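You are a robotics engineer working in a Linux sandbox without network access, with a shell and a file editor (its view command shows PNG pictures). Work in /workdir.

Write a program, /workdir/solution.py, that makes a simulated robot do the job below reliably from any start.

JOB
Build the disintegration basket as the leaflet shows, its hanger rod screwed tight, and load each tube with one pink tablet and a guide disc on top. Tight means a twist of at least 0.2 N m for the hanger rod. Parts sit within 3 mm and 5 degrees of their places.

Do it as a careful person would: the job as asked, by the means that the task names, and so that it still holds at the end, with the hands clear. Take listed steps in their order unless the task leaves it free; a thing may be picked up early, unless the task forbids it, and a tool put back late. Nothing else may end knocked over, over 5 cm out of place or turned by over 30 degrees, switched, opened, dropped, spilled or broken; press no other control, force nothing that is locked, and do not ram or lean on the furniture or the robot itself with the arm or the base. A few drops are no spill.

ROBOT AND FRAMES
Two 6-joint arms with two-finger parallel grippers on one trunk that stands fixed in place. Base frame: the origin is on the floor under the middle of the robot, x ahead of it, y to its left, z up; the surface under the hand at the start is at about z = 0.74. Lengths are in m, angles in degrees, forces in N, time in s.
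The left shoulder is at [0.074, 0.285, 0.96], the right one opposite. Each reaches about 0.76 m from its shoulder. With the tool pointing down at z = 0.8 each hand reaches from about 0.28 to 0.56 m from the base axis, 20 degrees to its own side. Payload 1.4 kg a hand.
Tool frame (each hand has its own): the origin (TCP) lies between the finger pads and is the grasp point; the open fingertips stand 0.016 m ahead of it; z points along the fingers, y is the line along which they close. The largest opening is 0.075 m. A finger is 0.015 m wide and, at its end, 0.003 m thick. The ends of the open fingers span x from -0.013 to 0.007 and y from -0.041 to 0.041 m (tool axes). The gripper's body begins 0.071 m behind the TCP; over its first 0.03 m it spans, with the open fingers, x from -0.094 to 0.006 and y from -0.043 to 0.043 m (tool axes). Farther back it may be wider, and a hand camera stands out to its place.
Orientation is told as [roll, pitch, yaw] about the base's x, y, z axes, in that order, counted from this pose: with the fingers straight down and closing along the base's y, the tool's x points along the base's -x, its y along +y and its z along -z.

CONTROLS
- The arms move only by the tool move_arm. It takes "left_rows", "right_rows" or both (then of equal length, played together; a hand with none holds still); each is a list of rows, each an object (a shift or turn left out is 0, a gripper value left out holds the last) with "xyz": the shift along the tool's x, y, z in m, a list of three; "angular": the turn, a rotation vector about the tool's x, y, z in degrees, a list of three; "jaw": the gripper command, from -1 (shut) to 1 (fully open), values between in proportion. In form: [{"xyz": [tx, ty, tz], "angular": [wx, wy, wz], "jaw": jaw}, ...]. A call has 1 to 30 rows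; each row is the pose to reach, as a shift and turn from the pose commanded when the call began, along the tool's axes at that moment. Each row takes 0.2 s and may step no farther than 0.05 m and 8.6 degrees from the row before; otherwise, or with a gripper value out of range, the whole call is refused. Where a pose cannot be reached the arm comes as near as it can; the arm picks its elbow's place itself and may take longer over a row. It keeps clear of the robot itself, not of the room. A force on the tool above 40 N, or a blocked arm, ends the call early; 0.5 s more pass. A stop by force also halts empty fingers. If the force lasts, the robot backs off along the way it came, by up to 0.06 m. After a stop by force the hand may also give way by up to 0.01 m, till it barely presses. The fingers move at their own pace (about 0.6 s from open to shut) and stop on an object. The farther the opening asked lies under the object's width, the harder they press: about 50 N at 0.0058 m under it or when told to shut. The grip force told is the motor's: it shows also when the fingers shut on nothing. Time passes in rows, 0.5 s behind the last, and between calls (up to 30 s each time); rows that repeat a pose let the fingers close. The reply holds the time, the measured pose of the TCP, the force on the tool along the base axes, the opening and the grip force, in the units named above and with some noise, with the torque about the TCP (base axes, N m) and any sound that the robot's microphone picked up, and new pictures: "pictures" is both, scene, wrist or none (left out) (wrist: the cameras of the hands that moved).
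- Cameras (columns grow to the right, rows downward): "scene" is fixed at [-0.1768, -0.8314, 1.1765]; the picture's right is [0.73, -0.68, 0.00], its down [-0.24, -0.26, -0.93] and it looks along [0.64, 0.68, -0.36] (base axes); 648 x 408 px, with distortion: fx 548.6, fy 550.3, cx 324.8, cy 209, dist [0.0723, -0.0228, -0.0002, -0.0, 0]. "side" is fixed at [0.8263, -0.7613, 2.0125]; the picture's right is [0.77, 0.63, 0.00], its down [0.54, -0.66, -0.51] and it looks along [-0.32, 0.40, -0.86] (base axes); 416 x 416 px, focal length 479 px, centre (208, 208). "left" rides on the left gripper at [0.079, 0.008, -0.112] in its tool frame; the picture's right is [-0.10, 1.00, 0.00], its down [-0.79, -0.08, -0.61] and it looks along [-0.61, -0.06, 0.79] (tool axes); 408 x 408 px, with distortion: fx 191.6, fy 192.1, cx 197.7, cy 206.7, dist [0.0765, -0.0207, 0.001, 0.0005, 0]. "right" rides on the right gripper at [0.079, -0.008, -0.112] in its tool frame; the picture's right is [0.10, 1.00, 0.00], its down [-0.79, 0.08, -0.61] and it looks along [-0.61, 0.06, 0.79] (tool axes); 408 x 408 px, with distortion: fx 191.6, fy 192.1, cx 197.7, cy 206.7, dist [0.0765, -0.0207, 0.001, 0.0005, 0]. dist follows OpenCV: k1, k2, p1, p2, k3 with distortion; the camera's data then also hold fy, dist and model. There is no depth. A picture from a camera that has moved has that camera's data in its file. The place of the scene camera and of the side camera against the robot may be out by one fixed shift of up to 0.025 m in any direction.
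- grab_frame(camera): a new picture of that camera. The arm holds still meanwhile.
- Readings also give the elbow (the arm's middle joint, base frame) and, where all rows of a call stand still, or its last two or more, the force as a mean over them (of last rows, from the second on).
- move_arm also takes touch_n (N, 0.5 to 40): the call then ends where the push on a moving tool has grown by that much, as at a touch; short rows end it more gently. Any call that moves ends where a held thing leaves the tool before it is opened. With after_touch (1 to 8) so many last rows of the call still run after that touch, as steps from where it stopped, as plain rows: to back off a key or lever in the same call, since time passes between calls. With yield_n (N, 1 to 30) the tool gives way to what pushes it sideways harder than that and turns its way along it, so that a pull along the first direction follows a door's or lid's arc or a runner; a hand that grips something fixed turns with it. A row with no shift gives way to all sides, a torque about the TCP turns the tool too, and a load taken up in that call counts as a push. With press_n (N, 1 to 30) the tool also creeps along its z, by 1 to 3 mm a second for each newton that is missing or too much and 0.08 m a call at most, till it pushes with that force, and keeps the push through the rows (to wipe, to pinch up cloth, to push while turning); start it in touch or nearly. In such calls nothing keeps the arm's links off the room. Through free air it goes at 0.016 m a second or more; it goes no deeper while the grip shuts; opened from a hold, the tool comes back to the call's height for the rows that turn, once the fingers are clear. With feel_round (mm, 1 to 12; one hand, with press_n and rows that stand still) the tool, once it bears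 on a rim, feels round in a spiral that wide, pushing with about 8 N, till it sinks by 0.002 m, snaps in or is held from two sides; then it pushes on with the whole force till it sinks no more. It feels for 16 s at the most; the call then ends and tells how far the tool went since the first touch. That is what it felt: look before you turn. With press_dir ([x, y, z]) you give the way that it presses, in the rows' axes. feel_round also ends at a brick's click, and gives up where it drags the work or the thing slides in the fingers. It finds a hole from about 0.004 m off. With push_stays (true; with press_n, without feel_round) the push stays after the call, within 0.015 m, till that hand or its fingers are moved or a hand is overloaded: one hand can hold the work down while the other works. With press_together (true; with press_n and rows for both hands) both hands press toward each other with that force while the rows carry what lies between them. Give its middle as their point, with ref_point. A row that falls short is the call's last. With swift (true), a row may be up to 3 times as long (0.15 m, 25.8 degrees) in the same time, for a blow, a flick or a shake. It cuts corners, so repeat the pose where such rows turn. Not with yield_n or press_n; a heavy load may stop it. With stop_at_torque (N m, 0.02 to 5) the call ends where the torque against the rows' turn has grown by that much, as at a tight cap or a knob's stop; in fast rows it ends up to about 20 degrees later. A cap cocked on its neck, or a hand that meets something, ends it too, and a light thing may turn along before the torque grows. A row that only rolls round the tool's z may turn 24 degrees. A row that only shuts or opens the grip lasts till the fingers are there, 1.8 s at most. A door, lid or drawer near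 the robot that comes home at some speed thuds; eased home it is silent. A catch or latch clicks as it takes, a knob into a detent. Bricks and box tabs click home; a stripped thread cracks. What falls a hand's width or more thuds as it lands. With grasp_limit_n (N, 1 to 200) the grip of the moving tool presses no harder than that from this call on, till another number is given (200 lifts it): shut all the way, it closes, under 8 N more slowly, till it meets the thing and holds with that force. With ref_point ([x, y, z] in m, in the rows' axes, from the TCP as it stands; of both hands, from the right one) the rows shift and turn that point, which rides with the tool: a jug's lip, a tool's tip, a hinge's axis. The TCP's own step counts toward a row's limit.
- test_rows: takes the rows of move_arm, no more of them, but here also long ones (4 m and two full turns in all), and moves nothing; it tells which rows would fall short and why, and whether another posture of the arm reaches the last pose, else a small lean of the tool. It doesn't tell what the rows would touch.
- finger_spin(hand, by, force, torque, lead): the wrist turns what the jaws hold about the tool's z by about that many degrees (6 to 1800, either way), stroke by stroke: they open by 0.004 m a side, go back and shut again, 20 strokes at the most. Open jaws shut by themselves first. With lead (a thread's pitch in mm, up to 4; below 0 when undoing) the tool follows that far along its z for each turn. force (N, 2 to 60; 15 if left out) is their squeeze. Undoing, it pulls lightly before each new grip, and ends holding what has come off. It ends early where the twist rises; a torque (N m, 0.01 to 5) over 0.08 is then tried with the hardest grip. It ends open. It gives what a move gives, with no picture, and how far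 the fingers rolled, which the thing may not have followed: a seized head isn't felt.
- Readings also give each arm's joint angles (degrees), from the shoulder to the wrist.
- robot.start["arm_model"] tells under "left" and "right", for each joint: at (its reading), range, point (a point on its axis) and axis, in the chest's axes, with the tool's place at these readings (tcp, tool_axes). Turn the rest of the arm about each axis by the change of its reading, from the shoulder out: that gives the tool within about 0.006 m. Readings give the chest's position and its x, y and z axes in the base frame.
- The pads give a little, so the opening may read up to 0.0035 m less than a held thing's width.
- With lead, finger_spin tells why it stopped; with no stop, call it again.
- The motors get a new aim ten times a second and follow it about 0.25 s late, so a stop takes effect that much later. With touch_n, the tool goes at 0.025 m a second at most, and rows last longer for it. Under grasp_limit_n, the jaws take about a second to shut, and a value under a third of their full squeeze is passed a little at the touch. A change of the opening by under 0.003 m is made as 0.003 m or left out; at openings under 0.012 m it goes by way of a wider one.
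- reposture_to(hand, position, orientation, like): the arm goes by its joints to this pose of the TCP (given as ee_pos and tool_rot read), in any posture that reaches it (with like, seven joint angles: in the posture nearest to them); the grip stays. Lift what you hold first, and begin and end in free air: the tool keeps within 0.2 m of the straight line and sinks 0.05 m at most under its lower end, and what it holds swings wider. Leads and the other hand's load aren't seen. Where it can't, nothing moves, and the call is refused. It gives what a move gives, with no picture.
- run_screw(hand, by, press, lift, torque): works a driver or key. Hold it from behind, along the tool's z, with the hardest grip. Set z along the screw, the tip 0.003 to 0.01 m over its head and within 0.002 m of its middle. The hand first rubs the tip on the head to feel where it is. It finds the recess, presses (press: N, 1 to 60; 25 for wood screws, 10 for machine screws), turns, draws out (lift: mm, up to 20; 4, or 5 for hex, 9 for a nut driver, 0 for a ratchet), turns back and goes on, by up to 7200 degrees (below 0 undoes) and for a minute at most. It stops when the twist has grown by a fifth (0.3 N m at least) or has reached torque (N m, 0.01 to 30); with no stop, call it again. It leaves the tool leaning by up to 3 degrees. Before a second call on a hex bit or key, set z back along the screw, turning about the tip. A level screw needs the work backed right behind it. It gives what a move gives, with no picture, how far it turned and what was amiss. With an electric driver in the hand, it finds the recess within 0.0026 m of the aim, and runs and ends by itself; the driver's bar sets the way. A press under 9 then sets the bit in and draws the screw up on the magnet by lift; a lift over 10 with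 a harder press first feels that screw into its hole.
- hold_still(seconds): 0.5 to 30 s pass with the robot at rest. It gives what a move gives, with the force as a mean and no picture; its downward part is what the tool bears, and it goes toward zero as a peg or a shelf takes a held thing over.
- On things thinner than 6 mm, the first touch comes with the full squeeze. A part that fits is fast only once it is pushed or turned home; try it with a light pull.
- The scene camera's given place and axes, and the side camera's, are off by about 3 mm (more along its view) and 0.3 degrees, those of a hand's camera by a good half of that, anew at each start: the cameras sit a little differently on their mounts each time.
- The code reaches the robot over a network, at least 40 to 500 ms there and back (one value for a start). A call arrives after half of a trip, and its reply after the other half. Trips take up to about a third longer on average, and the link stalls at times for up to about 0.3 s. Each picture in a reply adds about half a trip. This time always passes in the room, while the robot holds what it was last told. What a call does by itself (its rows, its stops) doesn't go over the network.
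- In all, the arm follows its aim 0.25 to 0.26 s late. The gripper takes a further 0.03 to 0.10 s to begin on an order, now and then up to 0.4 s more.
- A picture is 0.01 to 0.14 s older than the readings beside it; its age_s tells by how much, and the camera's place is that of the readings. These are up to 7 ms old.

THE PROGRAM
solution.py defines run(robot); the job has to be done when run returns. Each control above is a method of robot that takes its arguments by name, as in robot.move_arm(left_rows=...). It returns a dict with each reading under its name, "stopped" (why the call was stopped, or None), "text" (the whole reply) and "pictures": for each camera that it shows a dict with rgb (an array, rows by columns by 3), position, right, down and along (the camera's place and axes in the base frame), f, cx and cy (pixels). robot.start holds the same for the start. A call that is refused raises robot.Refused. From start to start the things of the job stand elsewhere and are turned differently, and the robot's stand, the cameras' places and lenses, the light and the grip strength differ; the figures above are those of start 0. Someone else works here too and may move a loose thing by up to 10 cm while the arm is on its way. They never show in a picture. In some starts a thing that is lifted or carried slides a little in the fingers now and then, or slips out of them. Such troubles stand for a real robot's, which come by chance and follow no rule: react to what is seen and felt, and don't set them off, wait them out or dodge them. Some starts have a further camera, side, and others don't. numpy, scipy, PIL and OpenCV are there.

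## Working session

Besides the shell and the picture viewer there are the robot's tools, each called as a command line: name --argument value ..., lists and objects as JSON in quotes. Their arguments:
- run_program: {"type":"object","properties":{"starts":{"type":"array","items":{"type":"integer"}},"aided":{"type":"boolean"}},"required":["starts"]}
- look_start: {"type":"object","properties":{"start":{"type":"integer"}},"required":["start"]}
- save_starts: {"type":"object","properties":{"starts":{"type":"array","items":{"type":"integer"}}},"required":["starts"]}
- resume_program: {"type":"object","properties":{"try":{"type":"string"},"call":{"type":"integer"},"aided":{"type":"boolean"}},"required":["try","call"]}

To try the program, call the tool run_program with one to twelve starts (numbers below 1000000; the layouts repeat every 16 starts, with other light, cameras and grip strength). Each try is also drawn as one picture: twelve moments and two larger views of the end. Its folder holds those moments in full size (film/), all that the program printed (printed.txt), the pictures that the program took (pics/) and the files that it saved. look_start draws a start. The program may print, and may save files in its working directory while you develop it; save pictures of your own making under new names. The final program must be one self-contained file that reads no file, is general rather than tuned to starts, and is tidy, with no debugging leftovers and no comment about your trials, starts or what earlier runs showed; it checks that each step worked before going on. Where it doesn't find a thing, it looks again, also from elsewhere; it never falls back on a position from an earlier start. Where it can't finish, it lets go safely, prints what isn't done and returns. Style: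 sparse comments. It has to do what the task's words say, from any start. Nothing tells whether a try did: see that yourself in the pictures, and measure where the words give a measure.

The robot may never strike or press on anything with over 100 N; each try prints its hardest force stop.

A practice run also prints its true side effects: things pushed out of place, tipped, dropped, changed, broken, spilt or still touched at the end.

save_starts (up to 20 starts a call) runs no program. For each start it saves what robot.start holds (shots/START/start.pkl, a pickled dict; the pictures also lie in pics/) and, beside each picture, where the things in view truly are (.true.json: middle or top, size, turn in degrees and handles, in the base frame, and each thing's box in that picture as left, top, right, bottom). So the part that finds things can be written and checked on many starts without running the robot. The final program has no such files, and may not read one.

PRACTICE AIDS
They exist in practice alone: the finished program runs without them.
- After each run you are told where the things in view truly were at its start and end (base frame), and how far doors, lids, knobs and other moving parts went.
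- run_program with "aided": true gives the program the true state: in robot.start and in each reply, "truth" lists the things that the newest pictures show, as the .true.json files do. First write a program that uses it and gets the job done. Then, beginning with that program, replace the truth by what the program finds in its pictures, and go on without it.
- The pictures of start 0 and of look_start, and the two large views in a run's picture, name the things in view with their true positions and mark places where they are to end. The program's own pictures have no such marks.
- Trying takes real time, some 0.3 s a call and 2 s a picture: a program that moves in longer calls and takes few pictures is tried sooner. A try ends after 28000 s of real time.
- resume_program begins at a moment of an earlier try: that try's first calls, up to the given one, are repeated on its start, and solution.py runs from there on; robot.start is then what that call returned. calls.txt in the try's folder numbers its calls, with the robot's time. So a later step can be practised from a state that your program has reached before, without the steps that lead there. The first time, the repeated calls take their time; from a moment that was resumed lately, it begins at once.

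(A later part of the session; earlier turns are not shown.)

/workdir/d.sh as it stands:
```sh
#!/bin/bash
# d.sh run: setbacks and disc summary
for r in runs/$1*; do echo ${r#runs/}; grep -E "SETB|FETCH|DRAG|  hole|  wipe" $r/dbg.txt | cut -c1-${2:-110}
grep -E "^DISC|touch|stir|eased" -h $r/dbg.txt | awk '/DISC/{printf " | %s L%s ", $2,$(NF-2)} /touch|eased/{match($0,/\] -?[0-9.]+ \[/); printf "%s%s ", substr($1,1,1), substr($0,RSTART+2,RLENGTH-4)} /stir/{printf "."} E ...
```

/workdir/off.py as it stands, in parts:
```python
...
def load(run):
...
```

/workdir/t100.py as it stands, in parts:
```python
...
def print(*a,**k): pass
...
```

run_program --starts '[175,173,162,163,164,165,169,167]' --aided true

```text
start 175: the program ran to its end; ended at 1088 s after 471 calls; force stops 0; side effects: none; picture: runs/060_start175/film.png
truly, at the start (base frame, m): basket tube middle [0.64, 0.039, 0.779], turned 164.0 degrees; pink test tablet middle [0.452, -0.039, 0.743], turned 4.0 degrees; guide disc middle [0.414, -0.096, 0.759], turned -112.0 degrees; basket tube middle [0.675, 0.292, 0.779], turned 69.0 degrees; pink test tablet middle [0.282, -0.083, 0.743], turned 73.0 degrees; guide disc middle [0.397, -0.138, 0.759], turned -112.0 degrees; basket tube middle [0.728, -0.148, 0.779], turned 127.0 degrees; guide disc middle [0.379, -0.181, 0.759], turned -112.0 degrees; basket tube middle [0.815, 0.278, 0.779], turned 57.0 degrees; pink test tablet middle [0.353, 0.005, 0.743], turned -47.0 degrees; guide disc middle [0.362, -0.224, 0.759], turned -112.0 degrees; basket tube middle [0.57, 0.107, 0.779], turned 54.0 degrees; pink test tablet middle [0.322, -0.108, 0.749], turned -7.0 degrees; guide disc middle [0.345, -0.266, 0.759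], turned -112.0 degrees; basket tube middle [0.586, 0.219, 0.779], turned -37.0 degrees; pink test tablet middle [0.315, -0.18, 0.757], turned -131.0 degrees
truly, at the end (base frame, m): basket tube middle [0.564, -0.034, 0.799], turned 129.0 degrees; pink test tablet middle [0.452, -0.039, 0.743], turned 4.0 degrees; guide disc middle [0.414, -0.096, 0.759], turned -112.0 degrees; basket tube middle [0.572, -0.064, 0.799], turned 34.0 degrees; pink test tablet middle [0.282, -0.083, 0.743], turned 73.0 degrees; guide disc middle [0.397, -0.138, 0.759], turned -112.0 degrees; basket tube middle [0.585, -0.012, 0.799], turned 138.0 degrees; pink test tablet middle [0.567, -0.164, 0.743], turned -163.0 degrees; guide disc middle [0.379, -0.181, 0.759], turned -112.0 degrees; basket tube middle [0.831, 0.265, 0.779], turned 13.0 degrees; pink test tablet middle [0.353, 0.005, 0.743], turned -47.0 degrees; guide disc middle [0.362, -0.224, 0.759], turned -112.0 degrees; basket tube middle [0.624, -0.05, 0.799], turned 39.0 degrees; pink test tablet middle [0.322, -0.108, 0.749], turned -7.0 degrees; guide disc middle [0.345, -0.266, 0.759], turned -112.0 degrees; basket tube middle [0.616, -0.02, 0.799], turned -73.0 degrees

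start 173: the program ran to its end; ended at 2143 s after 1038 calls; force stops 0; side effects: none; picture: runs/060_start173/film.png
truly, at the start (base frame, m): basket tube middle [0.471, 0.217, 0.753], turned 108.0 degrees; pink test tablet middle [0.708, -0.095, 0.743], turned -132.0 degrees; guide disc middle [0.508, -0.092, 0.759], turned -108.0 degrees; basket tube middle [0.419, 0.148, 0.753], turned 90.0 degrees; pink test tablet middle [0.678, 0.042, 0.743], turned -140.0 degrees; guide disc middle [0.494, -0.136, 0.759], turned -108.0 degrees; basket tube middle [0.708, 0.458, 0.779], turned 160.0 degrees; pink test tablet middle [0.385, 0.016, 0.743], turned -55.0 degrees; guide disc middle [0.479, -0.18, 0.759], turned -108.0 degrees; basket tube middle [0.426, 0.234, 0.779], turned 99.0 degrees; pink test tablet middle [0.437, 0.096, 0.743], turned -103.0 degrees; guide disc middle [0.465, -0.223, 0.759], turned -108.0 degrees; basket tube middle [0.384, 0.069, 0.779], turned -24.0 degrees; pink test tablet middle [0.666, 0.093, 0.743], turned 16.0 degrees; guide disc middle [0.451, -0.267, 0.759], turned -108.0 degrees; basket tube middle [0.62, 0.494, 0.779], turned 52.0 degrees
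truly, at the end (base frame, m): basket tube middle [0.55, 0.122, 0.799], turned -46.0 degrees; guide disc middle [0.523, 0.106, 0.771], turned -98.0 degrees; basket tube middle [0.55, 0.06, 0.799], turned -16.0 degrees; guide disc middle [0.55, 0.122, 0.771], turned -151.0 degrees; basket tube middle [0.523, 0.075, 0.799], turned 81.0 degrees; guide disc middle [0.577, 0.106, 0.771], turned -129.0 degrees; basket tube middle [0.577, 0.106, 0.799], turned 89.0 degrees; guide disc middle [0.577, 0.075, 0.771], turned -52.0 degrees; basket tube middle [0.577, 0.075, 0.799], turned -48.0 degrees; guide disc middle [0.523, 0.076, 0.771], turned -81.0 degrees; basket tube middle [0.523, 0.106, 0.799], turned 22.0 degrees; guide disc middle [0.551, 0.06, 0.771], turned -31.0 degrees; top plate middle [0.55, 0.091, 0.845], turned 150.0 degrees; hanger rod middle [0.55, 0.09, 0.83], turned 156.0 degrees; collection cup middle [0.4, 0.626, 0.746], turned -90.0 degrees; tablet board middle [0.444, -0.192, 0.747], turned -108.0 degrees
undone []

start 162: the program ran to its end; ended at 1978 s after 956 calls; force stops 0; side effects: none; picture: runs/060_start162/film.png
truly, at the start (base frame, m): basket tube middle [0.342, 0.146, 0.779], turned -109.0 degrees; pink test tablet middle [0.543, -0.294, 0.743], turned 143.0 degrees; guide disc middle [0.391, -0.145, 0.759], turned -92.0 degrees; basket tube middle [0.281, 0.079, 0.779], turned -172.0 degrees; pink test tablet middle [0.59, -0.042, 0.743], turned -136.0 degrees; guide disc middle [0.39, -0.191, 0.759], turned -92.0 degrees; basket tube middle [0.528, 0.337, 0.787], turned 22.0 degrees; pink test tablet middle [0.47, -0.372, 0.743], turned -150.0 degrees; guide disc middle [0.388, -0.237, 0.759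], turned -92.0 degrees; basket tube middle [0.363, 0.27, 0.753], turned 99.0 degrees; pink test tablet middle [0.261, -0.282, 0.743], turned 5.0 degrees; guide disc middle [0.387, -0.283, 0.759], turned -92.0 degrees; basket tube middle [0.566, -0.09, 0.779], turned 149.0 degrees; pink test tablet middle [0.511, -0.229, 0.743], turned 112.0 degrees; guide disc middle [0.385, -0.329, 0.759], turned -92.0 degrees; basket tube middle [0.596, 0.006, 0.779], turned 125.0 degrees
truly, at the end (base frame, m): basket tube middle [0.477, -0.026, 0.799], turned -120.0 degrees; pink test tablet middle [0.449, 0.021, 0.763], turned -148.0 degrees; guide disc middle [0.423, 0.005, 0.771], turned -65.0 degrees; basket tube middle [0.45, -0.041, 0.799], turned 158.0 degrees; guide disc middle [0.45, 0.021, 0.771], turned -120.0 degrees; basket tube middle [0.477, 0.005, 0.799], turned -60.0 degrees; pink test tablet middle [0.478, 0.006, 0.763], turned -108.0 degrees; guide disc middle [0.478, -0.026, 0.771], turned -94.0 degrees; basket tube middle [0.424, 0.005, 0.799], turned 3.0 degrees; guide disc middle [0.423, -0.026, 0.771], turned -74.0 degrees; basket tube middle [0.45, 0.021, 0.799], turned 110.0 degrees; pink test tablet middle [0.425, 0.006, 0.763], turned 162.0 degrees; guide disc middle [0.45, -0.041, 0.771], turned -136.0 degrees; basket tube middle [0.423, -0.026, 0.799], turned 125.0 degrees; guide disc middle [0.477, 0.005, 0.771], turned -52.0 degrees; top plate middle [0.45, -0.01, 0.845], turned 90.0 degrees
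undone []

start 163: the program ran to its end; ended at 1922 s after 850 calls; force stops 0; side effects: none; picture: runs/060_start163/film.png
truly, at the start (base frame, m): basket tube middle [0.599, 0.355, 0.779], turned -152.0 degrees; pink test tablet middle [0.311, 0.127, 0.743], turned -34.0 degrees; guide disc middle [0.381, -0.206, 0.759], turned -88.0 degrees; basket tube middle [0.271, 0.078, 0.779], turned -8.0 degrees; pink test tablet middle [0.499, -0.454, 0.743], turned -50.0 degrees; guide disc middle [0.382, -0.252, 0.759], turned -88.0 degrees; basket tube middle [0.576, -0.006, 0.779], turned -153.0 degrees; pink test tablet middle [0.495, -0.403, 0.743], turned -1.0 degrees; guide disc middle [0.383, -0.298, 0.759], turned -88.0 degrees; basket tube middle [0.586, 0.138, 0.753], turned 88.0 degrees; pink test tablet middle [0.56, -0.116, 0.743], turned -83.0 degrees; guide disc middle [0.384, -0.344, 0.759], turned -88.0 degrees; basket tube middle [0.525, 0.267, 0.787], turned -158.0 degrees; pink test tablet middle [0.459, -0.27, 0.743], turned -175.0 degrees; guide disc middle [0.386, -0.39, 0.759], turned -88.0 degrees; basket tube middle [0.478, 0.047, 0.779], turned -69.0 degrees
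truly, at the end (base frame, m): basket tube middle [0.45, -0.029, 0.799], turned 166.0 degrees; guide disc middle [0.45, -0.029, 0.771], turned 21.0 degrees; basket tube middle [0.424, -0.044, 0.799], turned -60.0 degrees; pink test tablet middle [0.479, -0.076, 0.763], turned -59.0 degrees; guide disc middle [0.477, -0.076, 0.771], turned -93.0 degrees; basket tube middle [0.45, -0.091, 0.799], turned -175.0 degrees; pink test tablet middle [0.451, -0.026, 0.763], turned 80.0 degrees; guide disc middle [0.45, -0.091, 0.771], turned -138.0 degrees; basket tube middle [0.423, -0.076, 0.799], turned -146.0 degrees; guide disc middle [0.423, -0.043, 0.771], turned 15.0 degrees; basket tube middle [0.476, -0.045, 0.799], turned 121.0 degrees; pink test tablet middle [0.48, -0.043, 0.763], turned -144.0 degrees; guide disc middle [0.423, -0.076, 0.771], turned -43.0 degrees; basket tube middle [0.477, -0.075, 0.799], turned -79.0 degrees; guide disc middle [0.476, -0.045, 0.771], turned -51.0 degrees; top plate middle [0.45, -0.06, 0.845], turned -30.0 degrees
undone []

start 164: the program ran to its end; ended at 1918 s after 856 calls; force stops 0; side effects: none; picture: runs/060_start164/film.png
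truly, at the start (base frame, m): basket tube middle [0.349, 0.39, 0.779], turned 112.0 degrees; pink test tablet middle [0.332, -0.069, 0.743], turned -2.0 degrees; guide disc middle [0.452, 0.111, 0.759], turned -83.0 degrees; basket tube middle [0.667, 0.378, 0.779], turned -110.0 degrees; pink test tablet middle [0.313, -0.099, 0.743], turned -45.0 degrees; guide disc middle [0.457, 0.065, 0.759], turned -83.0 degrees; basket tube middle [0.609, 0.18, 0.779], turned -121.0 degrees; pink test tablet middle [0.543, -0.012, 0.743], turned -127.0 degrees; guide disc middle [0.463, 0.02, 0.759], turned -83.0 degrees; basket tube middle [0.551, 0.349, 0.779], turned -149.0 degrees; pink test tablet middle [0.451, -0.208, 0.743], turned -28.0 degrees; guide disc middle [0.469, -0.026, 0.759], turned -83.0 degrees; basket tube middle [0.618, 0.249, 0.779], turned 112.0 degrees; pink test tablet middle [0.394, 0.009, 0.752], turned 139.0 degrees; guide disc middle [0.474, -0.072, 0.759], turned -83.0 degrees; basket tube middle [0.392, 0.504, 0.779], turned 173.0 degrees
truly, at the end (base frame, m): basket tube middle [0.527, 0.225, 0.799], turned 83.0 degrees; pink test tablet middle [0.527, 0.223, 0.763], turned 18.0 degrees; guide disc middle [0.501, 0.271, 0.771], turned -9.0 degrees; basket tube middle [0.501, 0.271, 0.799], turned -120.0 degrees; pink test tablet middle [0.527, 0.255, 0.763], turned 35.0 degrees; guide disc middle [0.473, 0.256, 0.771], turned -86.0 degrees; basket tube middle [0.474, 0.225, 0.799], turned 175.0 degrees; guide disc middle [0.474, 0.225, 0.771], turned -17.0 degrees; basket tube middle [0.474, 0.256, 0.799], turned -177.0 degrees; pink test tablet middle [0.474, 0.225, 0.763], turned 52.0 degrees; guide disc middle [0.527, 0.225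, 0.771], turned -58.0 degrees; basket tube middle [0.5, 0.209, 0.799], turned 133.0 degrees; pink test tablet middle [0.5, 0.21, 0.763], turned 37.0 degrees; guide disc middle [0.527, 0.256, 0.771], turned -6.0 degrees; basket tube middle [0.527, 0.256, 0.799], turned -127.0 degrees; pink test tablet middle [0.503, 0.273, 0.763], turned -128.0 degrees
undone []

start 165: the program ran to its end; ended at 3954 s after 1535 calls; force stops 0; side effects: none; picture: runs/060_start165/film.png
truly, at the start (base frame, m): basket tube middle [0.432, 0.055, 0.779], turned 114.0 degrees; pink test tablet middle [0.371, -0.474, 0.743], turned 2.0 degrees; guide disc middle [0.553, -0.216, 0.759], turned -94.0 degrees; basket tube middle [0.708, 0.024, 0.753], turned -176.0 degrees; pink test tablet middle [0.474, -0.058, 0.746], turned -90.0 degrees; guide disc middle [0.55, -0.262, 0.759], turned -94.0 degrees; basket tube middle [0.664, -0.142, 0.779], turned 58.0 degrees; guide disc middle [0.547, -0.308, 0.759], turned -94.0 degrees; basket tube middle [0.738, 0.158, 0.753], turned -53.0 degrees; pink test tablet middle [0.371, -0.235, 0.743], turned 53.0 degrees; guide disc middle [0.544, -0.354, 0.759], turned -94.0 degrees; basket tube middle [0.577, 0.341, 0.779], turned -168.0 degrees; pink test tablet middle [0.406, -0.365, 0.743], turned -32.0 degrees; guide disc middle [0.54, -0.4, 0.759], turned -94.0 degrees; basket tube middle [0.373, -0.09, 0.779], turned 16.0 degrees; pink test tablet middle [0.35, -0.412, 0.743], turned 44.0 degrees
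truly, at the end (base frame, m): basket tube middle [0.577, -0.075, 0.799], turned 143.0 degrees; pink test tablet middle [0.552, -0.03, 0.763], turned 32.0 degrees; guide disc middle [0.55, -0.029, 0.771], turned -106.0 degrees; basket tube middle [0.55, -0.091, 0.799], turned 144.0 degrees; guide disc middle [0.55, -0.091, 0.771], turned -28.0 degrees; basket tube middle [0.523, -0.044, 0.799], turned 106.0 degrees; guide disc middle [0.523, -0.043, 0.771], turned -118.0 degrees; basket tube middle [0.55, -0.028, 0.799], turned -94.0 degrees; guide disc middle [0.523, -0.075, 0.771], turned -50.0 degrees; basket tube middle [0.524, -0.075, 0.799], turned 152.0 degrees; guide disc middle [0.577, -0.044, 0.771], turned -56.0 degrees; basket tube middle [0.577, -0.044, 0.799], turned 16.0 degrees; guide disc middle [0.577, -0.075, 0.771], turned -26.0 degrees; top plate middle [0.55, -0.06, 0.845], turned 90.0 degrees; hanger rod middle [0.55, -0.06, 0.83], turned -69.0 degrees; collection cup middle [0.4, 0.476, 0.746], turned -90.0 degrees
undone []

start 169: the program ran to its end; ended at 1623 s after 835 calls; force stops 0; side effects: none; picture: runs/060_start169/film.png
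truly, at the start (base frame, m): basket tube middle [0.419, 0.123, 0.779], turned 101.0 degrees; pink test tablet middle [0.303, -0.277, 0.743], turned 72.0 degrees; guide disc middle [0.436, -0.283, 0.759], turned -89.0 degrees; basket tube middle [0.373, -0.188, 0.779], turned -53.0 degrees; pink test tablet middle [0.494, -0.293, 0.743], turned -146.0 degrees; guide disc middle [0.437, -0.329, 0.759], turned -89.0 degrees; basket tube middle [0.597, 0.009, 0.779], turned 98.0 degrees; pink test tablet middle [0.48, -0.008, 0.743], turned -21.0 degrees; guide disc middle [0.438, -0.375, 0.759], turned -89.0 degrees; basket tube middle [0.522, 0.294, 0.753], turned -178.0 degrees; pink test tablet middle [0.466, -0.226, 0.743], turned 147.0 degrees; guide disc middle [0.439, -0.421, 0.759], turned -89.0 degrees; basket tube middle [0.653, 0.287, 0.779], turned -169.0 degrees; pink test tablet middle [0.721, -0.394, 0.743], turned 79.0 degrees; guide disc middle [0.44, -0.467, 0.759], turned -89.0 degrees; basket tube middle [0.542, 0.001, 0.779], turned 15.0 degrees
truly, at the end (base frame, m): basket tube middle [0.526, -0.095, 0.799], turned 130.0 degrees; pink test tablet middle [0.5, -0.079, 0.763], turned 89.0 degrees; guide disc middle [0.473, -0.126, 0.771], turned -59.0 degrees; basket tube middle [0.526, -0.126, 0.799], turned -53.0 degrees; guide disc middle [0.5, -0.141, 0.771], turned -131.0 degrees; basket tube middle [0.473, -0.095, 0.799], turned 107.0 degrees; pink test tablet middle [0.472, -0.094, 0.763], turned 10.0 degrees; guide disc middle [0.499, -0.079, 0.771], turned 44.0 degrees; basket tube middle [0.499, -0.141, 0.799], turned -106.0 degrees; pink test tablet middle [0.469, -0.127, 0.763], turned 170.0 degrees; guide disc middle [0.472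, -0.095, 0.771], turned -96.0 degrees; basket tube middle [0.473, -0.126, 0.799], turned 121.0 degrees; guide disc middle [0.525, -0.126, 0.771], turned -126.0 degrees; basket tube middle [0.5, -0.079, 0.799], turned 14.0 degrees; guide disc middle [0.526, -0.095, 0.771], turned -41.0 degrees; top plate middle [0.5, -0.11, 0.845], turned 150.0 degrees
undone []

start 167: the program ran to its end; ended at 2423 s after 1160 calls; force stops 0; side effects: none; picture: runs/060_start167/film.png
truly, at the start (base frame, m): basket tube middle [0.382, 0.165, 0.779], turned -8.0 degrees; pink test tablet middle [0.372, 0.054, 0.743], turned -127.0 degrees; guide disc middle [0.44, -0.005, 0.759], turned -90.0 degrees; basket tube middle [0.587, 0.359, 0.787], turned -6.0 degrees; pink test tablet middle [0.575, 0.016, 0.743], turned -107.0 degrees; guide disc middle [0.44, -0.051, 0.759], turned -90.0 degrees; basket tube middle [0.394, 0.424, 0.779], turned -63.0 degrees; pink test tablet middle [0.299, -0.045, 0.743], turned 2.0 degrees; guide disc middle [0.44, -0.097, 0.759], turned -90.0 degrees; basket tube middle [0.421, 0.571, 0.779], turned -144.0 degrees; pink test tablet middle [0.334, -0.277, 0.743], turned 118.0 degrees; guide disc middle [0.44, -0.143, 0.759], turned -90.0 degrees; basket tube middle [0.615, 0.119, 0.779], turned 140.0 degrees; pink test tablet middle [0.621, -0.196, 0.743], turned 103.0 degrees; guide disc middle [0.44, -0.189, 0.759], turned -90.0 degrees; basket tube middle [0.31, 0.06, 0.779], turned 175.0 degrees
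truly, at the end (base frame, m): basket tube middle [0.527, 0.155, 0.799], turned -9.0 degrees; guide disc middle [0.473, 0.155, 0.771], turned -80.0 degrees; basket tube middle [0.501, 0.109, 0.799], turned -7.0 degrees; pink test tablet middle [0.506, 0.171, 0.763], turned -83.0 degrees; guide disc middle [0.473, 0.124, 0.771], turned -24.0 degrees; basket tube middle [0.528, 0.124, 0.799], turned -163.0 degrees; pink test tablet middle [0.476, 0.156, 0.763], turned 20.0 degrees; guide disc middle [0.528, 0.125, 0.776], turned -61.0 degrees; basket tube middle [0.474, 0.124, 0.799], turned 106.0 degrees; pink test tablet middle [0.529, 0.154, 0.763], turned 116.0 degrees; guide disc middle [0.5, 0.171, 0.771], turned -129.0 degrees; basket tube middle [0.501, 0.171, 0.799], turned 180.0 degrees; pink test tablet middle [0.5, 0.11, 0.763], turned 163.0 degrees; guide disc middle [0.5, 0.109, 0.771], turned -30.0 degrees; basket tube middle [0.474, 0.155, 0.799], turned -156.0 degrees; pink test tablet middle [0.472, 0.125, 0.763], turned 20.0 degrees
undone ['a disc that may not lie flat on its tablet']
```

```bash
cd /workdir; ./d.sh 060 | cut -c1-190 | grep -v "^DRAG\|None call"
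```

```text
060_start162
 | 2 L30) t4.0 ..e0.3  | 3 L0) t4.1 ....e1.0  | 1 L30) t1.6 ..e-0.8  | 0 L30) t3.9 ......t3.8 ......t4.4 ......t2.0 ..e-1.1  | 5 L20) t2.4 ..e0.5  | 4 L15) t3.6 ...e-0.0 
060_start163
 | 2 L30) t3.6 ..e-0.3  | 3 L0) t4.1 ..e-0.7  | 0 L0) t3.4 ..e-1.6  | 4 L2) t0.5 ..e-0.7  | 1 L0) t2.7 ..e-3.6  | 5 L10) t4.5 ..e-1.0 
060_start164
 | 0 L0) t2.8 ..e-1.1  | 1 L30) t2.0 ..e-0.6  | 2 L30) t3.1 ..e-0.9  | 4 L15) t4.5 ....e-0.0  | 5 L23) t3.5 ..e-1.0  | 3 L28) t4.3 ..e-0.7 
060_start165
FETCH tube [739.45 156.37 752.74] ('left', 15.8, 45, 48) call 113
SETBACK the tube is not where it was call 115
FETCH tube [738.5  156.65 752.81] ('left', 16.9, 50, 42) call 132
FETCH tube [708.51  22.19 752.91] ('left', 21.1, 34, 13) call 155
SETBACK the tube is not where it was call 161
FETCH tube [716.43  22.86 752.61] ('left', 29.6, 35, 11) call 195
FETCH tablet [ 712.54 -256.88  743.17] ('right', 13.7, 43, 43) call 815
SETBACK the tablet was missed call 830
FETCH tablet [ 703.17 -234.85  743.23] ('right', 13.5, 42, 42) call 1258
 | 2 L30) t2.5 ..e0.0  | 1 L30) t5.5 ..e0.4  | 3 L32) t4.4 ....e0.2  | 5 L30) t3.4 ..e0.3  | 0 L30) t4.6 ....e0.6  | 4 L32) t4.1 ...e0.5 
060_start167
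SETBACK the left arm was stopped: stopped in row 7 (left hand): the held thing left the tool; the commanded po
SETBACK the disc was missed call 749
  wipe jog [ -0.39   1.07 -11.93] [3.8, -0.9, 3.3]
  wipe jog [ -0.37   0.63 -11.94] [2.1, -0.8, 3.4]
  wipe jog [ -0.81   0.03 -12.02] [2.2, -1.0, 4.1]
  wipe jog [ -1.08   0.66 -12.09] [4.7, -2.1, 3.7]
  wipe jog [ -1.11   0.12 -11.91] [3.7, -1.6, 3.5]
  wipe jog [ -1.21   0.09 -12.09] [4.8, -1.6, 3.0]
  wipe jog [ -0.62   1.27 -11.92] [2.8, -2.2, 2.2]
  wipe jog [ -0.67  -0.07 -12.14] [2.8, -0.3, 2.7]
  wipe jog [ -0.88   0.5  -11.73] [2.1, -1.3, 1.6]
  wipe jog [ -1.11   0.04 -12.51] [2.3, -0.2, 2.7]
 | 1 L30) t5.6 ..e0.3  | 2 L30) t4.6 ...e-0.3  | 0 L30)  | 0 L30) t5.3 ...e-0.2  | 3 L38) t9.1 ......t5.4 ....e2.0  | 4 L30) t1.6 ..e-0.0  | 5 L45) t3.2 ..e-0.7 
060_start169
 | 2 L30) t5.0 ..e-0.8  | 3 L0) t4.8 ..e-0.3  | 0 L0) t3.6 ..e-1.9  | 1 L30) t3.5 ..e-0.4  | 4 L0) t5.2 ...e-0.8  | 5 L18) t0.8 ..e-1.0 
060_start173
FETCH tablet [686.71  42.15 743.21] ('left', 16.3, 46, 46) call 58
FETCH tube [741.65 474.23 754.06] ('left', 11.3, 47, 48) call 356
SETBACK the tube is not where it was call 358
 | 1 L32) t4.5 ..e-0.3  | 2 L35) t4.3 ...e-0.3  | 0 L35) t3.4 ..e-0.8  | 3 L43) t1.5 ..e0.0  | 5 L40) t5.6 ..e0.2  | 4 L48) t5.7 ..e0.1 
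060_start175
SETBACK the tube is not where it was call 163
SETBACK the tube was missed call 197
SETBACK the tube cannot be reached call 214
SETBACK the tube cannot be reached call 230
SETBACK the tube cannot be reached call 422
SETBACK the tube cannot be reached call 439
SETBACK the tube cannot be reached call 455
SETBACK the tube cannot be reached call 471
```

```bash
cd /workdir; grep -E "DOWN" runs/060_start167/dbg.txt | tail -16 | awk '{print $2,$4,$5,$(NF-1),$NF}' | tr '\n' ';' | cut -c1-600; echo; grep -E "DOWN 3" runs/060_start167/dbg.txt | grep -o "('e disc[^)]*)" | tr '\n' ' '; echo; grep -E "^DISC|DUMP" runs/060_start167/dbg.txt | tail -9 | cut -c1-80;  grep -nE "^TUBE|SETB" runs/060_start175/dbg.txt | cut -c1-100 | head -8; awk '/^TUBE.*\[82[0-9]/{p=1} p' runs/060_start175/dbg.txt | grep -vE "  go |  rim|^t|^disc|^rod" | head -26 | cut -c1-140; cat > t129.py <<'E'
from off import *
import pickle
d=pickle.load(open(glob.glob('runs/060_start175/log.pkl')[0],'rb'));L=d['log'];last=None
for i in range(150,215):
    n,kw,rep=L[i]
    t=[(t['centre'],t['tilt']) for t in rep.get('truth',[]) if 'tube' in t['name'] and t['centre'][0]>.8]
    if t and t!=last or 'left_rows' in kw and kw.get('tag') in('at','hover') and rep['left_ee_pos'][0]>.7: print(i,kw.get('tag'),rep.get('left_ee_pos'),rep.get('left_width'),t)
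    last=t or last
del d,L
d=pickle.load(open(glob.glob('runs/060_start167/log.pkl')[0],'rb'));L=d['log']
print([i for i,(n,kw,r) in enumerate(L) if i>820 and kw.get('tag')=='down' and r.get('pictures')])
E
python t129.py
```

```text
2 0.3 0.01 0.771, 0)];0 0.27 0.04 0.771, 2)];3 0.42 0.01 0.771, 0)];4 0.01 0.03 0.777, 77)];4 0.01 0.01 0.776, 90)];4 0.01 0.01 0.776, 90)];4 0.01 0.01 0.776, 90)];4 0.01 0.01 0.776, 90)];4 0.01 0.01 0.776, 90)];4 0.01 0.01 0.776, 90)];4 0.01 0.01 0.776, 90)];4 0.01 0.01 0.776, 90)];4 0.01 0.01 0.776, 90)];4 0.01 0.01 0.776, 90)];4 0.03 0.01 0.776, 90)];5 0.29 0.03 0.763, 0)];

('e disc', 0.771, 0) 
DUMP 766
DISC 0 [ 441.9  -149.99  759.  ] ('left', 9.2, True, 30, 30) call 766
DUMP 804
DISC 3 [ 441.31 -195.95  758.83] ('right', 10.5, True, 38, 38) call 804
DUMP 872
DISC 4 [ 457.29 -117.99  750.94] ('left', 13.1, True, 30, 30) call 872
DUMP 1117
DISC 5 [ 440.97 -242.21  758.77] ('left', 17.6, True, 45, 45) call 1117
DUMP 1160
42:TUBE 5 [579.38 104.57 778.81] ('right', 6.0, True, 45, 45) call 36
102:TUBE 0 [595.57 216.31 778.86] ('left', 8.0, True, 50, 50) call 85
141:TUBE 3 [685.12 290.11 778.98] ('left', 6.2, True, 45, 45) call 118
195:TUBE 2 [826.16 275.4  778.8 ] ('left', 26.9, False, 79, 11) call 161
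198:SETBACK the tube is not where it was call 163
228:TUBE 2 [824.85 274.79 778.93] ('left', 23.5, False, 79, 11) call 180
245:SETBACK the tube was missed call 197
275:TUBE 2 [841.76 262.1  778.76] None call 214
TUBE 2 [826.16 275.4  778.8 ] ('left', 26.9, False, 79, 11) call 161
  sight tube 0.16 9 [0.73 2.55 0.84] -0.6
SETBACK the tube is not where it was call 163
DUMP 163
   glide [-1.36 -1.44 -5.77  0.03  0.2  -0.  ] lead [-0.88 -1.75 -0.51 -0.    0.    0.  ] 0.0 [5.6, 0.3, 0.0] 
DUMP 180
TUBE 2 [824.85 274.79 778.93] ('left', 23.5, False, 79, 11) call 180
  sight tube 0.14 8 [0.22 0.22 1.27] -1.6
   glide [ 1.57 -0.51  4.07  0.1  -0.34 -0.08] lead [ 0.61 -2.64 -1.61 -0.    0.   -0.  ] 0.0 [6.2, 0.1, -0.4] 
   glide [ 0.53 -0.6  -2.98  0.13  0.37 -0.18] lead [-0.47  0.74 -4.66 -0.    0.    0.  ] 0.09 [2.6, -0.6, 0.7] 
   glide [ 0.   -0.21 -4.28  0.14  0.47 -0.07] lead [-0.8   3.24 -2.42 -0.    0.    0.  ] 0.18 [5.2, 0.3, -1.0] 
  sight tube 0.4 38 [ 0.55  1.6  -1.61] 5.7
   glide [-1.3  -2.06  3.95  0.03 -0.4  -0.18] lead [-0.8   3.4   0.79 -0.    0.    0.  ] 0.3 [-3.2, 1.0, 0.8] 
   glide [ 1.38 -0.79  5.99 -0.   -0.81 -0.27] lead [ 0.18  4.94 -2.17 -0.    0.    0.  ] 0.3 [4.2, -0.4, -0.1] 
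   glide [-0.98  0.05 -4.58  0.06  0.5  -0.03] lead [-0.85  5.54 -6.67  0.    0.6   0.21] 0.24 [1.4, -0.1, 0.5] 
   glide [-0.78 -0.17 -3.29  0.07  0.8  -0.18] lead [-0.12  5.5  -3.23  0.    0.6   0.21] 0.3 [3.6, 0.0, 0.4] 
   glide [-1.56 -0.1  -4.39  0.05  0.7  -0.17] lead [ 0.47  5.63 -0.76 -0.05  0.01  0.34] 0.29 [-1.7, -0.3, -0.2] 
   glide [ 1.75  0.65  6.61 -0.02 -0.81  0.18] lead [ 1.64  5.71  2.53 -0.09 -0.52  0.47] 0.25 [-3.6, 0.0, 1.0] 
  tips 76.29657861090428 [1.75 0.65 6.61]
  width 0.0 54.0
   glide [ 0.08 -0.25 -9.14  0.03  0.71  0.  ] lead [ 0.25  2.75 -2.42 -0.08  0.09  0.34] 0.29 [-12.7, -0.1, 4.2] 
SETBACK the tube was missed call 197
DUMP 197
   glide [ -1.88  -0.36 -14.72   0.04   0.9   -0.09] lead [ 0.25  2.75 -2.42 -0.08  0.09  0.34] 0.18 [9.5, 0.1, -4.0] 
DUMP 214
TUBE 2 [841.76 262.1  778.76] None call 214
150 low [0.5726, -0.0562, 0.8359] 0.025 [([0.815, 0.278, 0.779], 0)]
162 hover [0.8149, 0.2807, 0.8444] 0.0359 [([0.815, 0.278, 0.779], 0)]
163 hover [0.8159, 0.2792, 0.8446] 0.0359 [([0.815, 0.278, 0.779], 0)]
164 hover [0.8145, 0.278, 0.8728] 0.0359 [([0.815, 0.278, 0.779], 0)]
182 hover [0.7065, 0.3886, 0.9176] 0.0359 [([0.815, 0.278, 0.779], 0)]
183 hover [0.8149, 0.2795, 0.8454] 0.0359 [([0.815, 0.278, 0.779], 0)]
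184 hover [0.8172, 0.2763, 0.8369] 0.0359 [([0.815, 0.278, 0.779], 0)]
185 hover [0.8161, 0.2773, 0.8199] 0.0359 [([0.815, 0.278, 0.779], 0)]
186 hover [0.8156, 0.2788, 0.8116] 0.0359 [([0.815, 0.278, 0.779], 0)]
188 at [0.815, 0.2801, 0.8182] 0.0359 [([0.815, 0.278, 0.779], 0)]
189 at [0.8178, 0.2814, 0.8202] 0.0359 [([0.815, 0.278, 0.779], 0)]
190 at [0.8152, 0.2814, 0.8097] 0.0359 [([0.815, 0.278, 0.779], 0)]
191 at [0.8154, 0.2819, 0.808] 0.0359 [([0.815, 0.278, 0.779], 0)]
192 at [0.8146, 0.2818, 0.8049] 0.0359 [([0.815, 0.278, 0.779], 0)]
193 at [0.8182, 0.2821, 0.8138] 0.0359 [([0.815, 0.278, 0.779], 0)]
195 at [0.8205, 0.2826, 0.8134] 0.0 [([0.824, 0.267, 0.78], 11)]
196 at [0.8195, 0.2832, 0.8116] 0.0363 [([0.824, 0.262, 0.78], 11)]
197 at [0.8194, 0.2831, 0.8415] 0.0363 [([0.831, 0.265, 0.779], 0)]
198 at [0.8173, 0.2814, 0.8608] 0.0363 [([0.831, 0.265, 0.779], 0)]
[872, 906, 926, 948, 968, 991, 1011, 1032, 1053, 1074, 1095, 1116, 1117, 1157]
```

```bash
cd /workdir; wc -l src/*.py; cat src/p8_hand.py
```

```text
    81 src/dev.py
   192 src/p1_base.py
   308 src/p2_view.py
   223 src/p3_arm.py
    98 src/p4_calib.py
   198 src/p5_find.py
   269 src/p6_plan.py
   276 src/p7_site.py
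   231 src/p8_hand.py
   459 src/p9_job.py
     8 src/x_1.py
    20 src/x_2.py
    36 src/x_3.py
    36 src/x_4.py
    21 src/x_5.py
    39 src/x_cal.py
    31 src/x_cam.py
     6 src/x_disc.py
     8 src/x_jig.py
    28 src/x_moved.py
     8 src/x_rod.py
    20 src/x_survey.py
    37 src/x_trouble.py
    11 src/z_run.py
  2644 total


# ---------------------------------------------------------------- taking and setting down

GAPE, RAKE_GAP = 10 * MM, 10 * MM
PECKS = [radius * MM * np.array([np.cos(2.4 * k), np.sin(2.4 * k), 0]) for k, radius in enumerate([0, 0, *np.linspace(1, 3, 14)])]


def turned_like(pose, model):
    """The pose, spun about its own z to lie as near as it can to the model."""
    return pose @ rot(Z, bearing((inv(pose) @ model)[:3, 0]))


class Hands(Workplace):
    def is_hidden(self, thing, place, view):
        return thing.kind in (TABLET, DISC) and sight_room(self.solids(thing), place, view.eye - place) < 0.3 * thing.kind.width

    def sight(self, thing, view):
        """Measures a resting thing anew. The size of a small thing tells its distance badly, so it is taken
        to lie on its line of sight, as near as can be to where it was. One that is missed a second time in a place where
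        it has been found again only shows badly from here."""
        kind = thing.kind
        if self.is_hidden(thing, thing.place, view):
            print('  sight hidden')  #D
            return
        spin = 4 if kind is LID or not is_upright(thing.pose) else 0.01
        fit = Fit([view], kind.shape, thing.pose, slack_about(inv(thing.pose) @ at(thing.place), slack(3, 1.5, 0.3, spin)), (6, 4, 3, 2, 1.5))
        ray, moved = unit(fit.place - view.eye), fit.place - thing.place
        across = max(1.3 * MM, norm(np.cross(ray, moved)))
        weights = ray / np.array([across, across, 1.2 * MM]) ** 2
        back = (weights @ moved) / (weights @ ray) * (kind is not LID)
        print('  sight', kind.name, round(fit.quality, 2), fit.count, (moved - back * ray) * 1e3, round(back * 1e3, 1))  #D
        if fit.quality > (0.2 if kind is ROD else 0.3):
            thing.pose = at(-back * ray) @ fit.pose
        elif not self.failures_of('unseen', thing.place):
            self.failures.append(('unseen', thing.place))
            self.loose.remove(thing)
            raise Setback(f'the {kind.name} is not where it was')

    def pick(self, thing, leg):
        arm, kind = leg.arm, thing.kind
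        deeper = (kind is DISC) * min(max(self.failures_of(kind, thing.place) - 1, 0), 2) * MM
        grasp = inv(thing.pose) @ shift(z=-deeper) @ leg.pick
        self.robot.tag = 'hover'  #D
        self.sight(thing, self.go(arm, arm.solve(shift(z=kind.lift) @ leg.pick), kind.width + GAPE, look=True))
        arm.descend(thing.pose @ grasp, (0.024, 0.014, 0.007))
        self.robot.tag = 'at'  #D
        self.sight(thing, arm.look())
        tool = thing.pose @ grasp
        arm.settle(shift(z=0.007) @ tool, MM, 3)
        arm.descend(tool, (0.004, 0.002))
        if kind is TABLET:
            arm.sink(tool, np.arange(0, 7, 2) * MM, 3.5 * MM)
        else:
            arm.creep(tool)
        if kind is DISC:
            arm.settle(tool, 1.2 * MM, 12, 0.7 * MM)
            arm.relax(tool)
        print('  tips', (carry(arm.tool, FINGER)[:, 2].min() - thing.place[2] - kind.bottom) * 1e3, arm.miss(tool)[:3] * 1e3)  #D
        arm.look()  #D
        arm.jaws(kind.shut, 6, grasp_limit_n=kind.squeeze)
        print('  width', arm.opening, arm.reply[arm.side + '_finger_force'])  #D
        hold = inv(arm.tool) @ thing.pose
        if not self.grips(arm, kind) or arm.reply[arm.side + '_finger_force'] < 3:
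            arm.jaws(kind.width + GAPE)
            arm.rise(kind.lift)
            raise Setback(f'the {kind.name} was missed')
        self.loose.remove(thing)
        arm.held, arm.hold = thing, shift(y=-hold[1, 3]) @ hold @ rot(X, np.pi * (inv(hold)[2, 3] < 0))
        arm.descend(tool, [h for h in (0.008, 0.016, 0.028, 0.04) if kind is ROD])
        arm.rise(kind.lift - (arm.tool - tool)[2, 3])

    def awkwardness(self, kind, pose, solids):
        """The cost of the best grip on a thing."""
        goal = Goal(kind, pose, solids, kind.lift, GAPE)
        return min((goal.table(arm)[0] + kind.grip_costs).min() for arm in self.arms)

    def plan_drag(self, thing, solids):
        """The arm, the pose of its shut fingers and the move that best bring a thing to where it can be gripped.
        A flat thing is drawn by its top, a lying tube is raked from behind."""
        kind, random = thing.kind, np.random.default_rng(len(self.failures))
        if is_upright(thing.pose):
            ways = [(way, [0, 0, kind.top]) for way in circle((0, 0, 0), 1, 16, 0)[0] if kind not in (TUBE, ROD)]
        else:
            along = unit(thing.pose[:3, 2] * [1, 1, 0])
            ways = [(way, [0, 0, 4 * MM] - (behind + RAKE_GAP + 3 * MM) * way) for line, behind in ((along, TUBE_LEN / 2), (np.cross(along, [0, 0, 1]), TUBE_R))
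                    for way in (line, -line)]
        yaw, lean, roll = random.uniform([-np.pi, 0, -np.pi], [np.pi, 60 * DEG, np.pi], (12000, 3)).T
        turns = facing(yaw, lean) @ rot(Z, roll)
        tips = carry(turns, hand_balls(0)[hand_balls(0)[:, 2] > 14 * MM, :3])
        turns = at(-tips[np.arange(len(tips)), tips[..., 2].argmin(1)]) @ turns
        options = []
        for (way, touch), arm in itertools.product(ways, self.arms):
            tools = at(thing.place + touch) @ turns
            tools = tools[arm.reaches(tools)][:500]
            costs = np.zeros(len(tools))
            for length in np.arange(0, 0.091, 0.015):
                pose, raised = at(length * way) @ thing.pose, at(length * way + [0, 0, 1.5 * MM])
                if length and (clearance(solids + BODY, raised @ thing.pose[None], kind.balls)[0] < MM or not self.on_bench(pose[:3, 3])):
                    break
                costs = np.maximum(costs, Goal(kind, pose, solids, 0.03, -kind.width).judge(arm, raised @ tools))
                if not np.isfinite(costs).any():
                    break
                if length > 0.02:
                    options.append((costs.min() + 40 * length, arm, tools[costs.argmin()], length * way))
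        best = (np.inf,)
        for cost, arm, tool, move in sorted(options, key=lambda option: option[0]):
            if cost + 3 < best[0]:
                farther = norm((thing.place + move - arm.root[:3, 3])[:2]) - norm((thing.place - arm.root[:3, 3])[:2])
                cost += min(self.awkwardness(kind, at(move) @ thing.pose, solids), 40 + 200 * farther)
                best = min(best, (cost, arm, tool, move), key=lambda option: option[0])
        print('DRAG', kind.name, thing.place * 1e3, len(options), best[0], best[1:] and (best[1].side, best[3] * 1e3, best[1].solve(best[2]) / DEG, round(np.arccos(-best[2][2, 2]) / DEG)))  #D
        return best[1:]

    def drag(self, thing, arm, tool, move):
        before, length = thing.place, norm(move) + RAKE_GAP * (not is_upright(thing.pose))
        self.robot.tag = 'drag'  #D
        self.sight(thing, self.go(arm, arm.solve(shift(z=0.03) @ tool), 0, look=True))
        tool = at((thing.place - before) * [1, 1, 0]) @ tool
        arm.descend(tool, (0.02, 0.014, 0.01))
        arm.settle(shift(z=0.009) @ tool, MM, 3)
        arm.sink(shift(z=0.009) @ tool, np.arange(2, 14 if is_upright(thing.pose) else 10, 2) * MM, 2.5 * MM)
        print('  down', arm.miss(tool)[:3] * 1e3); arm.look()  #D
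        press, high = (arm.pressing(3 * MM), arm.miss(tool)[2]) if is_upright(thing.pose) else (np.eye(4), 0)
        arm.push(*[at(way * unit(move)) @ shift(z=high * max(1 - way / 0.015, 0)) @ press @ tool for way in np.arange(0, length + MM, 0.003)])
        print('  dragged', arm.miss(at(move) @ tool)[:3] * 1e3); arm.look()  #D
        thing.pose = at(move) @ thing.pose
        arm.rise(0.03)

    @staticmethod
    def grips(arm, kind):
        return max(kind.width - 4.5 * MM, kind.shut + 1.5 * MM) < arm.opening < kind.width + 2 * MM

    def see_slide(self, arm, view, level, fit, room):
        """The fit of a held thing that has slid in the fingers, if a second picture bears that out."""
        shape, guess = arm.held.kind.shape, view.tool @ arm.hold
        slides = [level @ shift(z=rise * MM) @ rot(Y, turn * DEG) @ inv(level) @ guess for rise in range(-24, 7, 3) for turn in (-7, 0, 7)]
        slid = Fit([view], shape, max((Fit([view], shape, slide, room) for slide in slides), key=lambda fit: fit.count).pose, room)
        print('  slid', fit.count, slid.count, (slid.pose - guess)[:3, 3] * 1e3, untwist(inv(view.tool) @ slid.pose @ inv(arm.hold))[3:] / DEG)  #D
        if slid.count > 1.25 * fit.count + 5:
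            arm.rise(0.02)
            other = arm.look()
            counts = [Fit([other], shape, other.tool @ inv(view.tool) @ pose, room).count for pose in (fit.pose, slid.pose)]
            print('  SLID?', counts)  #D
            return slid if counts[1] > 1.15 * counts[0] else None

    def see_load(self, arm, view, may_slide=True):
        """Measures how the thing lies in the fingers, where it may have slid up or down, or turned."""
        kind, guess = arm.held.kind, view.tool @ arm.hold
        if not self.grips(arm, kind):
            raise Setback(f'the {kind.name} slipped out')
        if self.is_hidden(arm.held, guess[:3, 3], view):
            return
        pinch = view.tool @ shift(z=0.01)
        level = at(pinch[:3, 3]) @ rot(Z, bearing(pinch[:3, 1]) - np.pi / 2)
        room = slack_about(inv(guess) @ level, [kind.depth_slack, 0.3 * MM, 1.2 * MM, 0.7 * DEG, kind.turn_slack, 0.7 * DEG])
        if kind is DISC:
            pose, clearness = match_bores(view, guess, room)
            pose, seen = turned_like(pose, guess), clearness > 0.06
        else:
            fit = Fit([view], kind.shape, guess, room)
            if may_slide and kind is not TABLET:
                fit = self.see_slide(arm, view, level, fit, room) or fit
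            pose, seen = fit.pose, fit.count > 12
            clearness = fit.count, fit.quality  #D
        hold = inv(view.tool) @ pose
        print('  load', np.round(clearness, 2), (pose - guess)[:3, 3] * 1e3, untwist(hold @ inv(arm.hold))[3:] / DEG)  #D
        if seen:
            arm.hold = hold

    def let_go(self, arm, gape, rise=0.035):
        thing = arm.held
        thing.pose = arm.tool @ arm.hold
        arm.jaws(thing.kind.width + gape, 4)
        arm.held = None
        arm.take_lead()
        arm.rise(rise)
        return thing

    def bring(self, leg):
        """Carries the held thing to high over its seat. Returns its pose in the seat, spun as the grip has it."""
        arm, end = leg.arm, leg.end
        pose = min(end.pose @ end.kind.turns, key=lambda turn: norm(untwist(inv(turn) @ leg.place @ arm.hold)[3:]))
        if end.kind is not LID:
            pose = turned_like(pose, leg.place @ arm.hold)
        self.robot.tag = 'gate'  #D
        self.go(arm, arm.solve(shift(z=end.rise) @ pose @ inv(arm.hold), 0), look=True)
        return pose

    def line_up(self, leg, pose, see_seat, over, within=0.8 * MM):
        """Looks and corrects until the held thing hangs so far over its seat. Returns the tool pose that puts it home."""
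        arm = leg.arm
        for _ in range(5):
            view = arm.look()
            self.robot.tag = 'low'  #D
            self.see_load(arm, view)
            tool = see_seat(view) @ pose @ inv(arm.hold)
            turned = norm(untwist(inv(leg.place) @ tool)[3:5]) > 5 * DEG
            if turned and leg.end.judge(arm, (pose @ inv(arm.hold))[None])[0] == np.inf:
                raise Setback(f'the {arm.held.kind.name} has turned in the fingers')
            miss = arm.miss(over @ tool)
            if norm(miss[:2]) < within and abs(miss[2]) < 2.5 * MM:
                break
            if miss[2] > 6 * MM:
                arm.descend(over @ tool, [h for h in (0.05, 0.02, 0.009, 0.004, 0) if h < miss[2] - 0.002])
            arm.settle(over @ tool, 0.75 * within)
        return tool

    def enter(self, leg, see_seat, entry, depth):
        """Lowers the held thing into a seat whose mouth it meets at this height over its place. Where it lands on the rim,
        which also tells how far it is from the camera, it is tried a little to one side. Returns the tool pose that puts it home."""
        arm, pose = leg.arm, self.bring(leg)
        for aside in PECKS:
            tool = self.line_up(leg, pose, see_seat, at(aside) @ shift(z=entry + 3.5 * MM))
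            mouth, home = at(aside) @ shift(z=entry) @ tool, tool @ arm.hold
            level = arm.foot(mouth)[2]
            arm.sink(mouth, np.arange(MM, depth + 4 * MM, 2 * MM), 5 * MM)
            print('  enter', aside * 1e3, arm.miss(mouth)[:3] * 1e3)  #D
            self.robot.tag = 'rim'  #D
            view = arm.look()
            self.see_load(arm, view, may_slide=False)
            sunk = level - arm.foot(arm.tool)[2]
            print('  sunk', round(sunk * 1e3, 1))  #D
            if sunk > 0.6 * depth:
                return home @ inv(arm.hold)
            if sunk < -12 * MM:
                break
            ray = view.eye - arm.foot(arm.tool)
            arm.hold = inv(arm.tool) @ at(ray / max(ray[2], 0.05) * (sunk - np.clip(sunk, -MM, 1.3 * MM))) @ arm.tool @ arm.hold
            arm.creep(shift(z=14 * MM) @ mouth, shift(z=3.5 * MM) @ mouth)
        raise Setback(f'the {arm.held.kind.name} does not go in')
```

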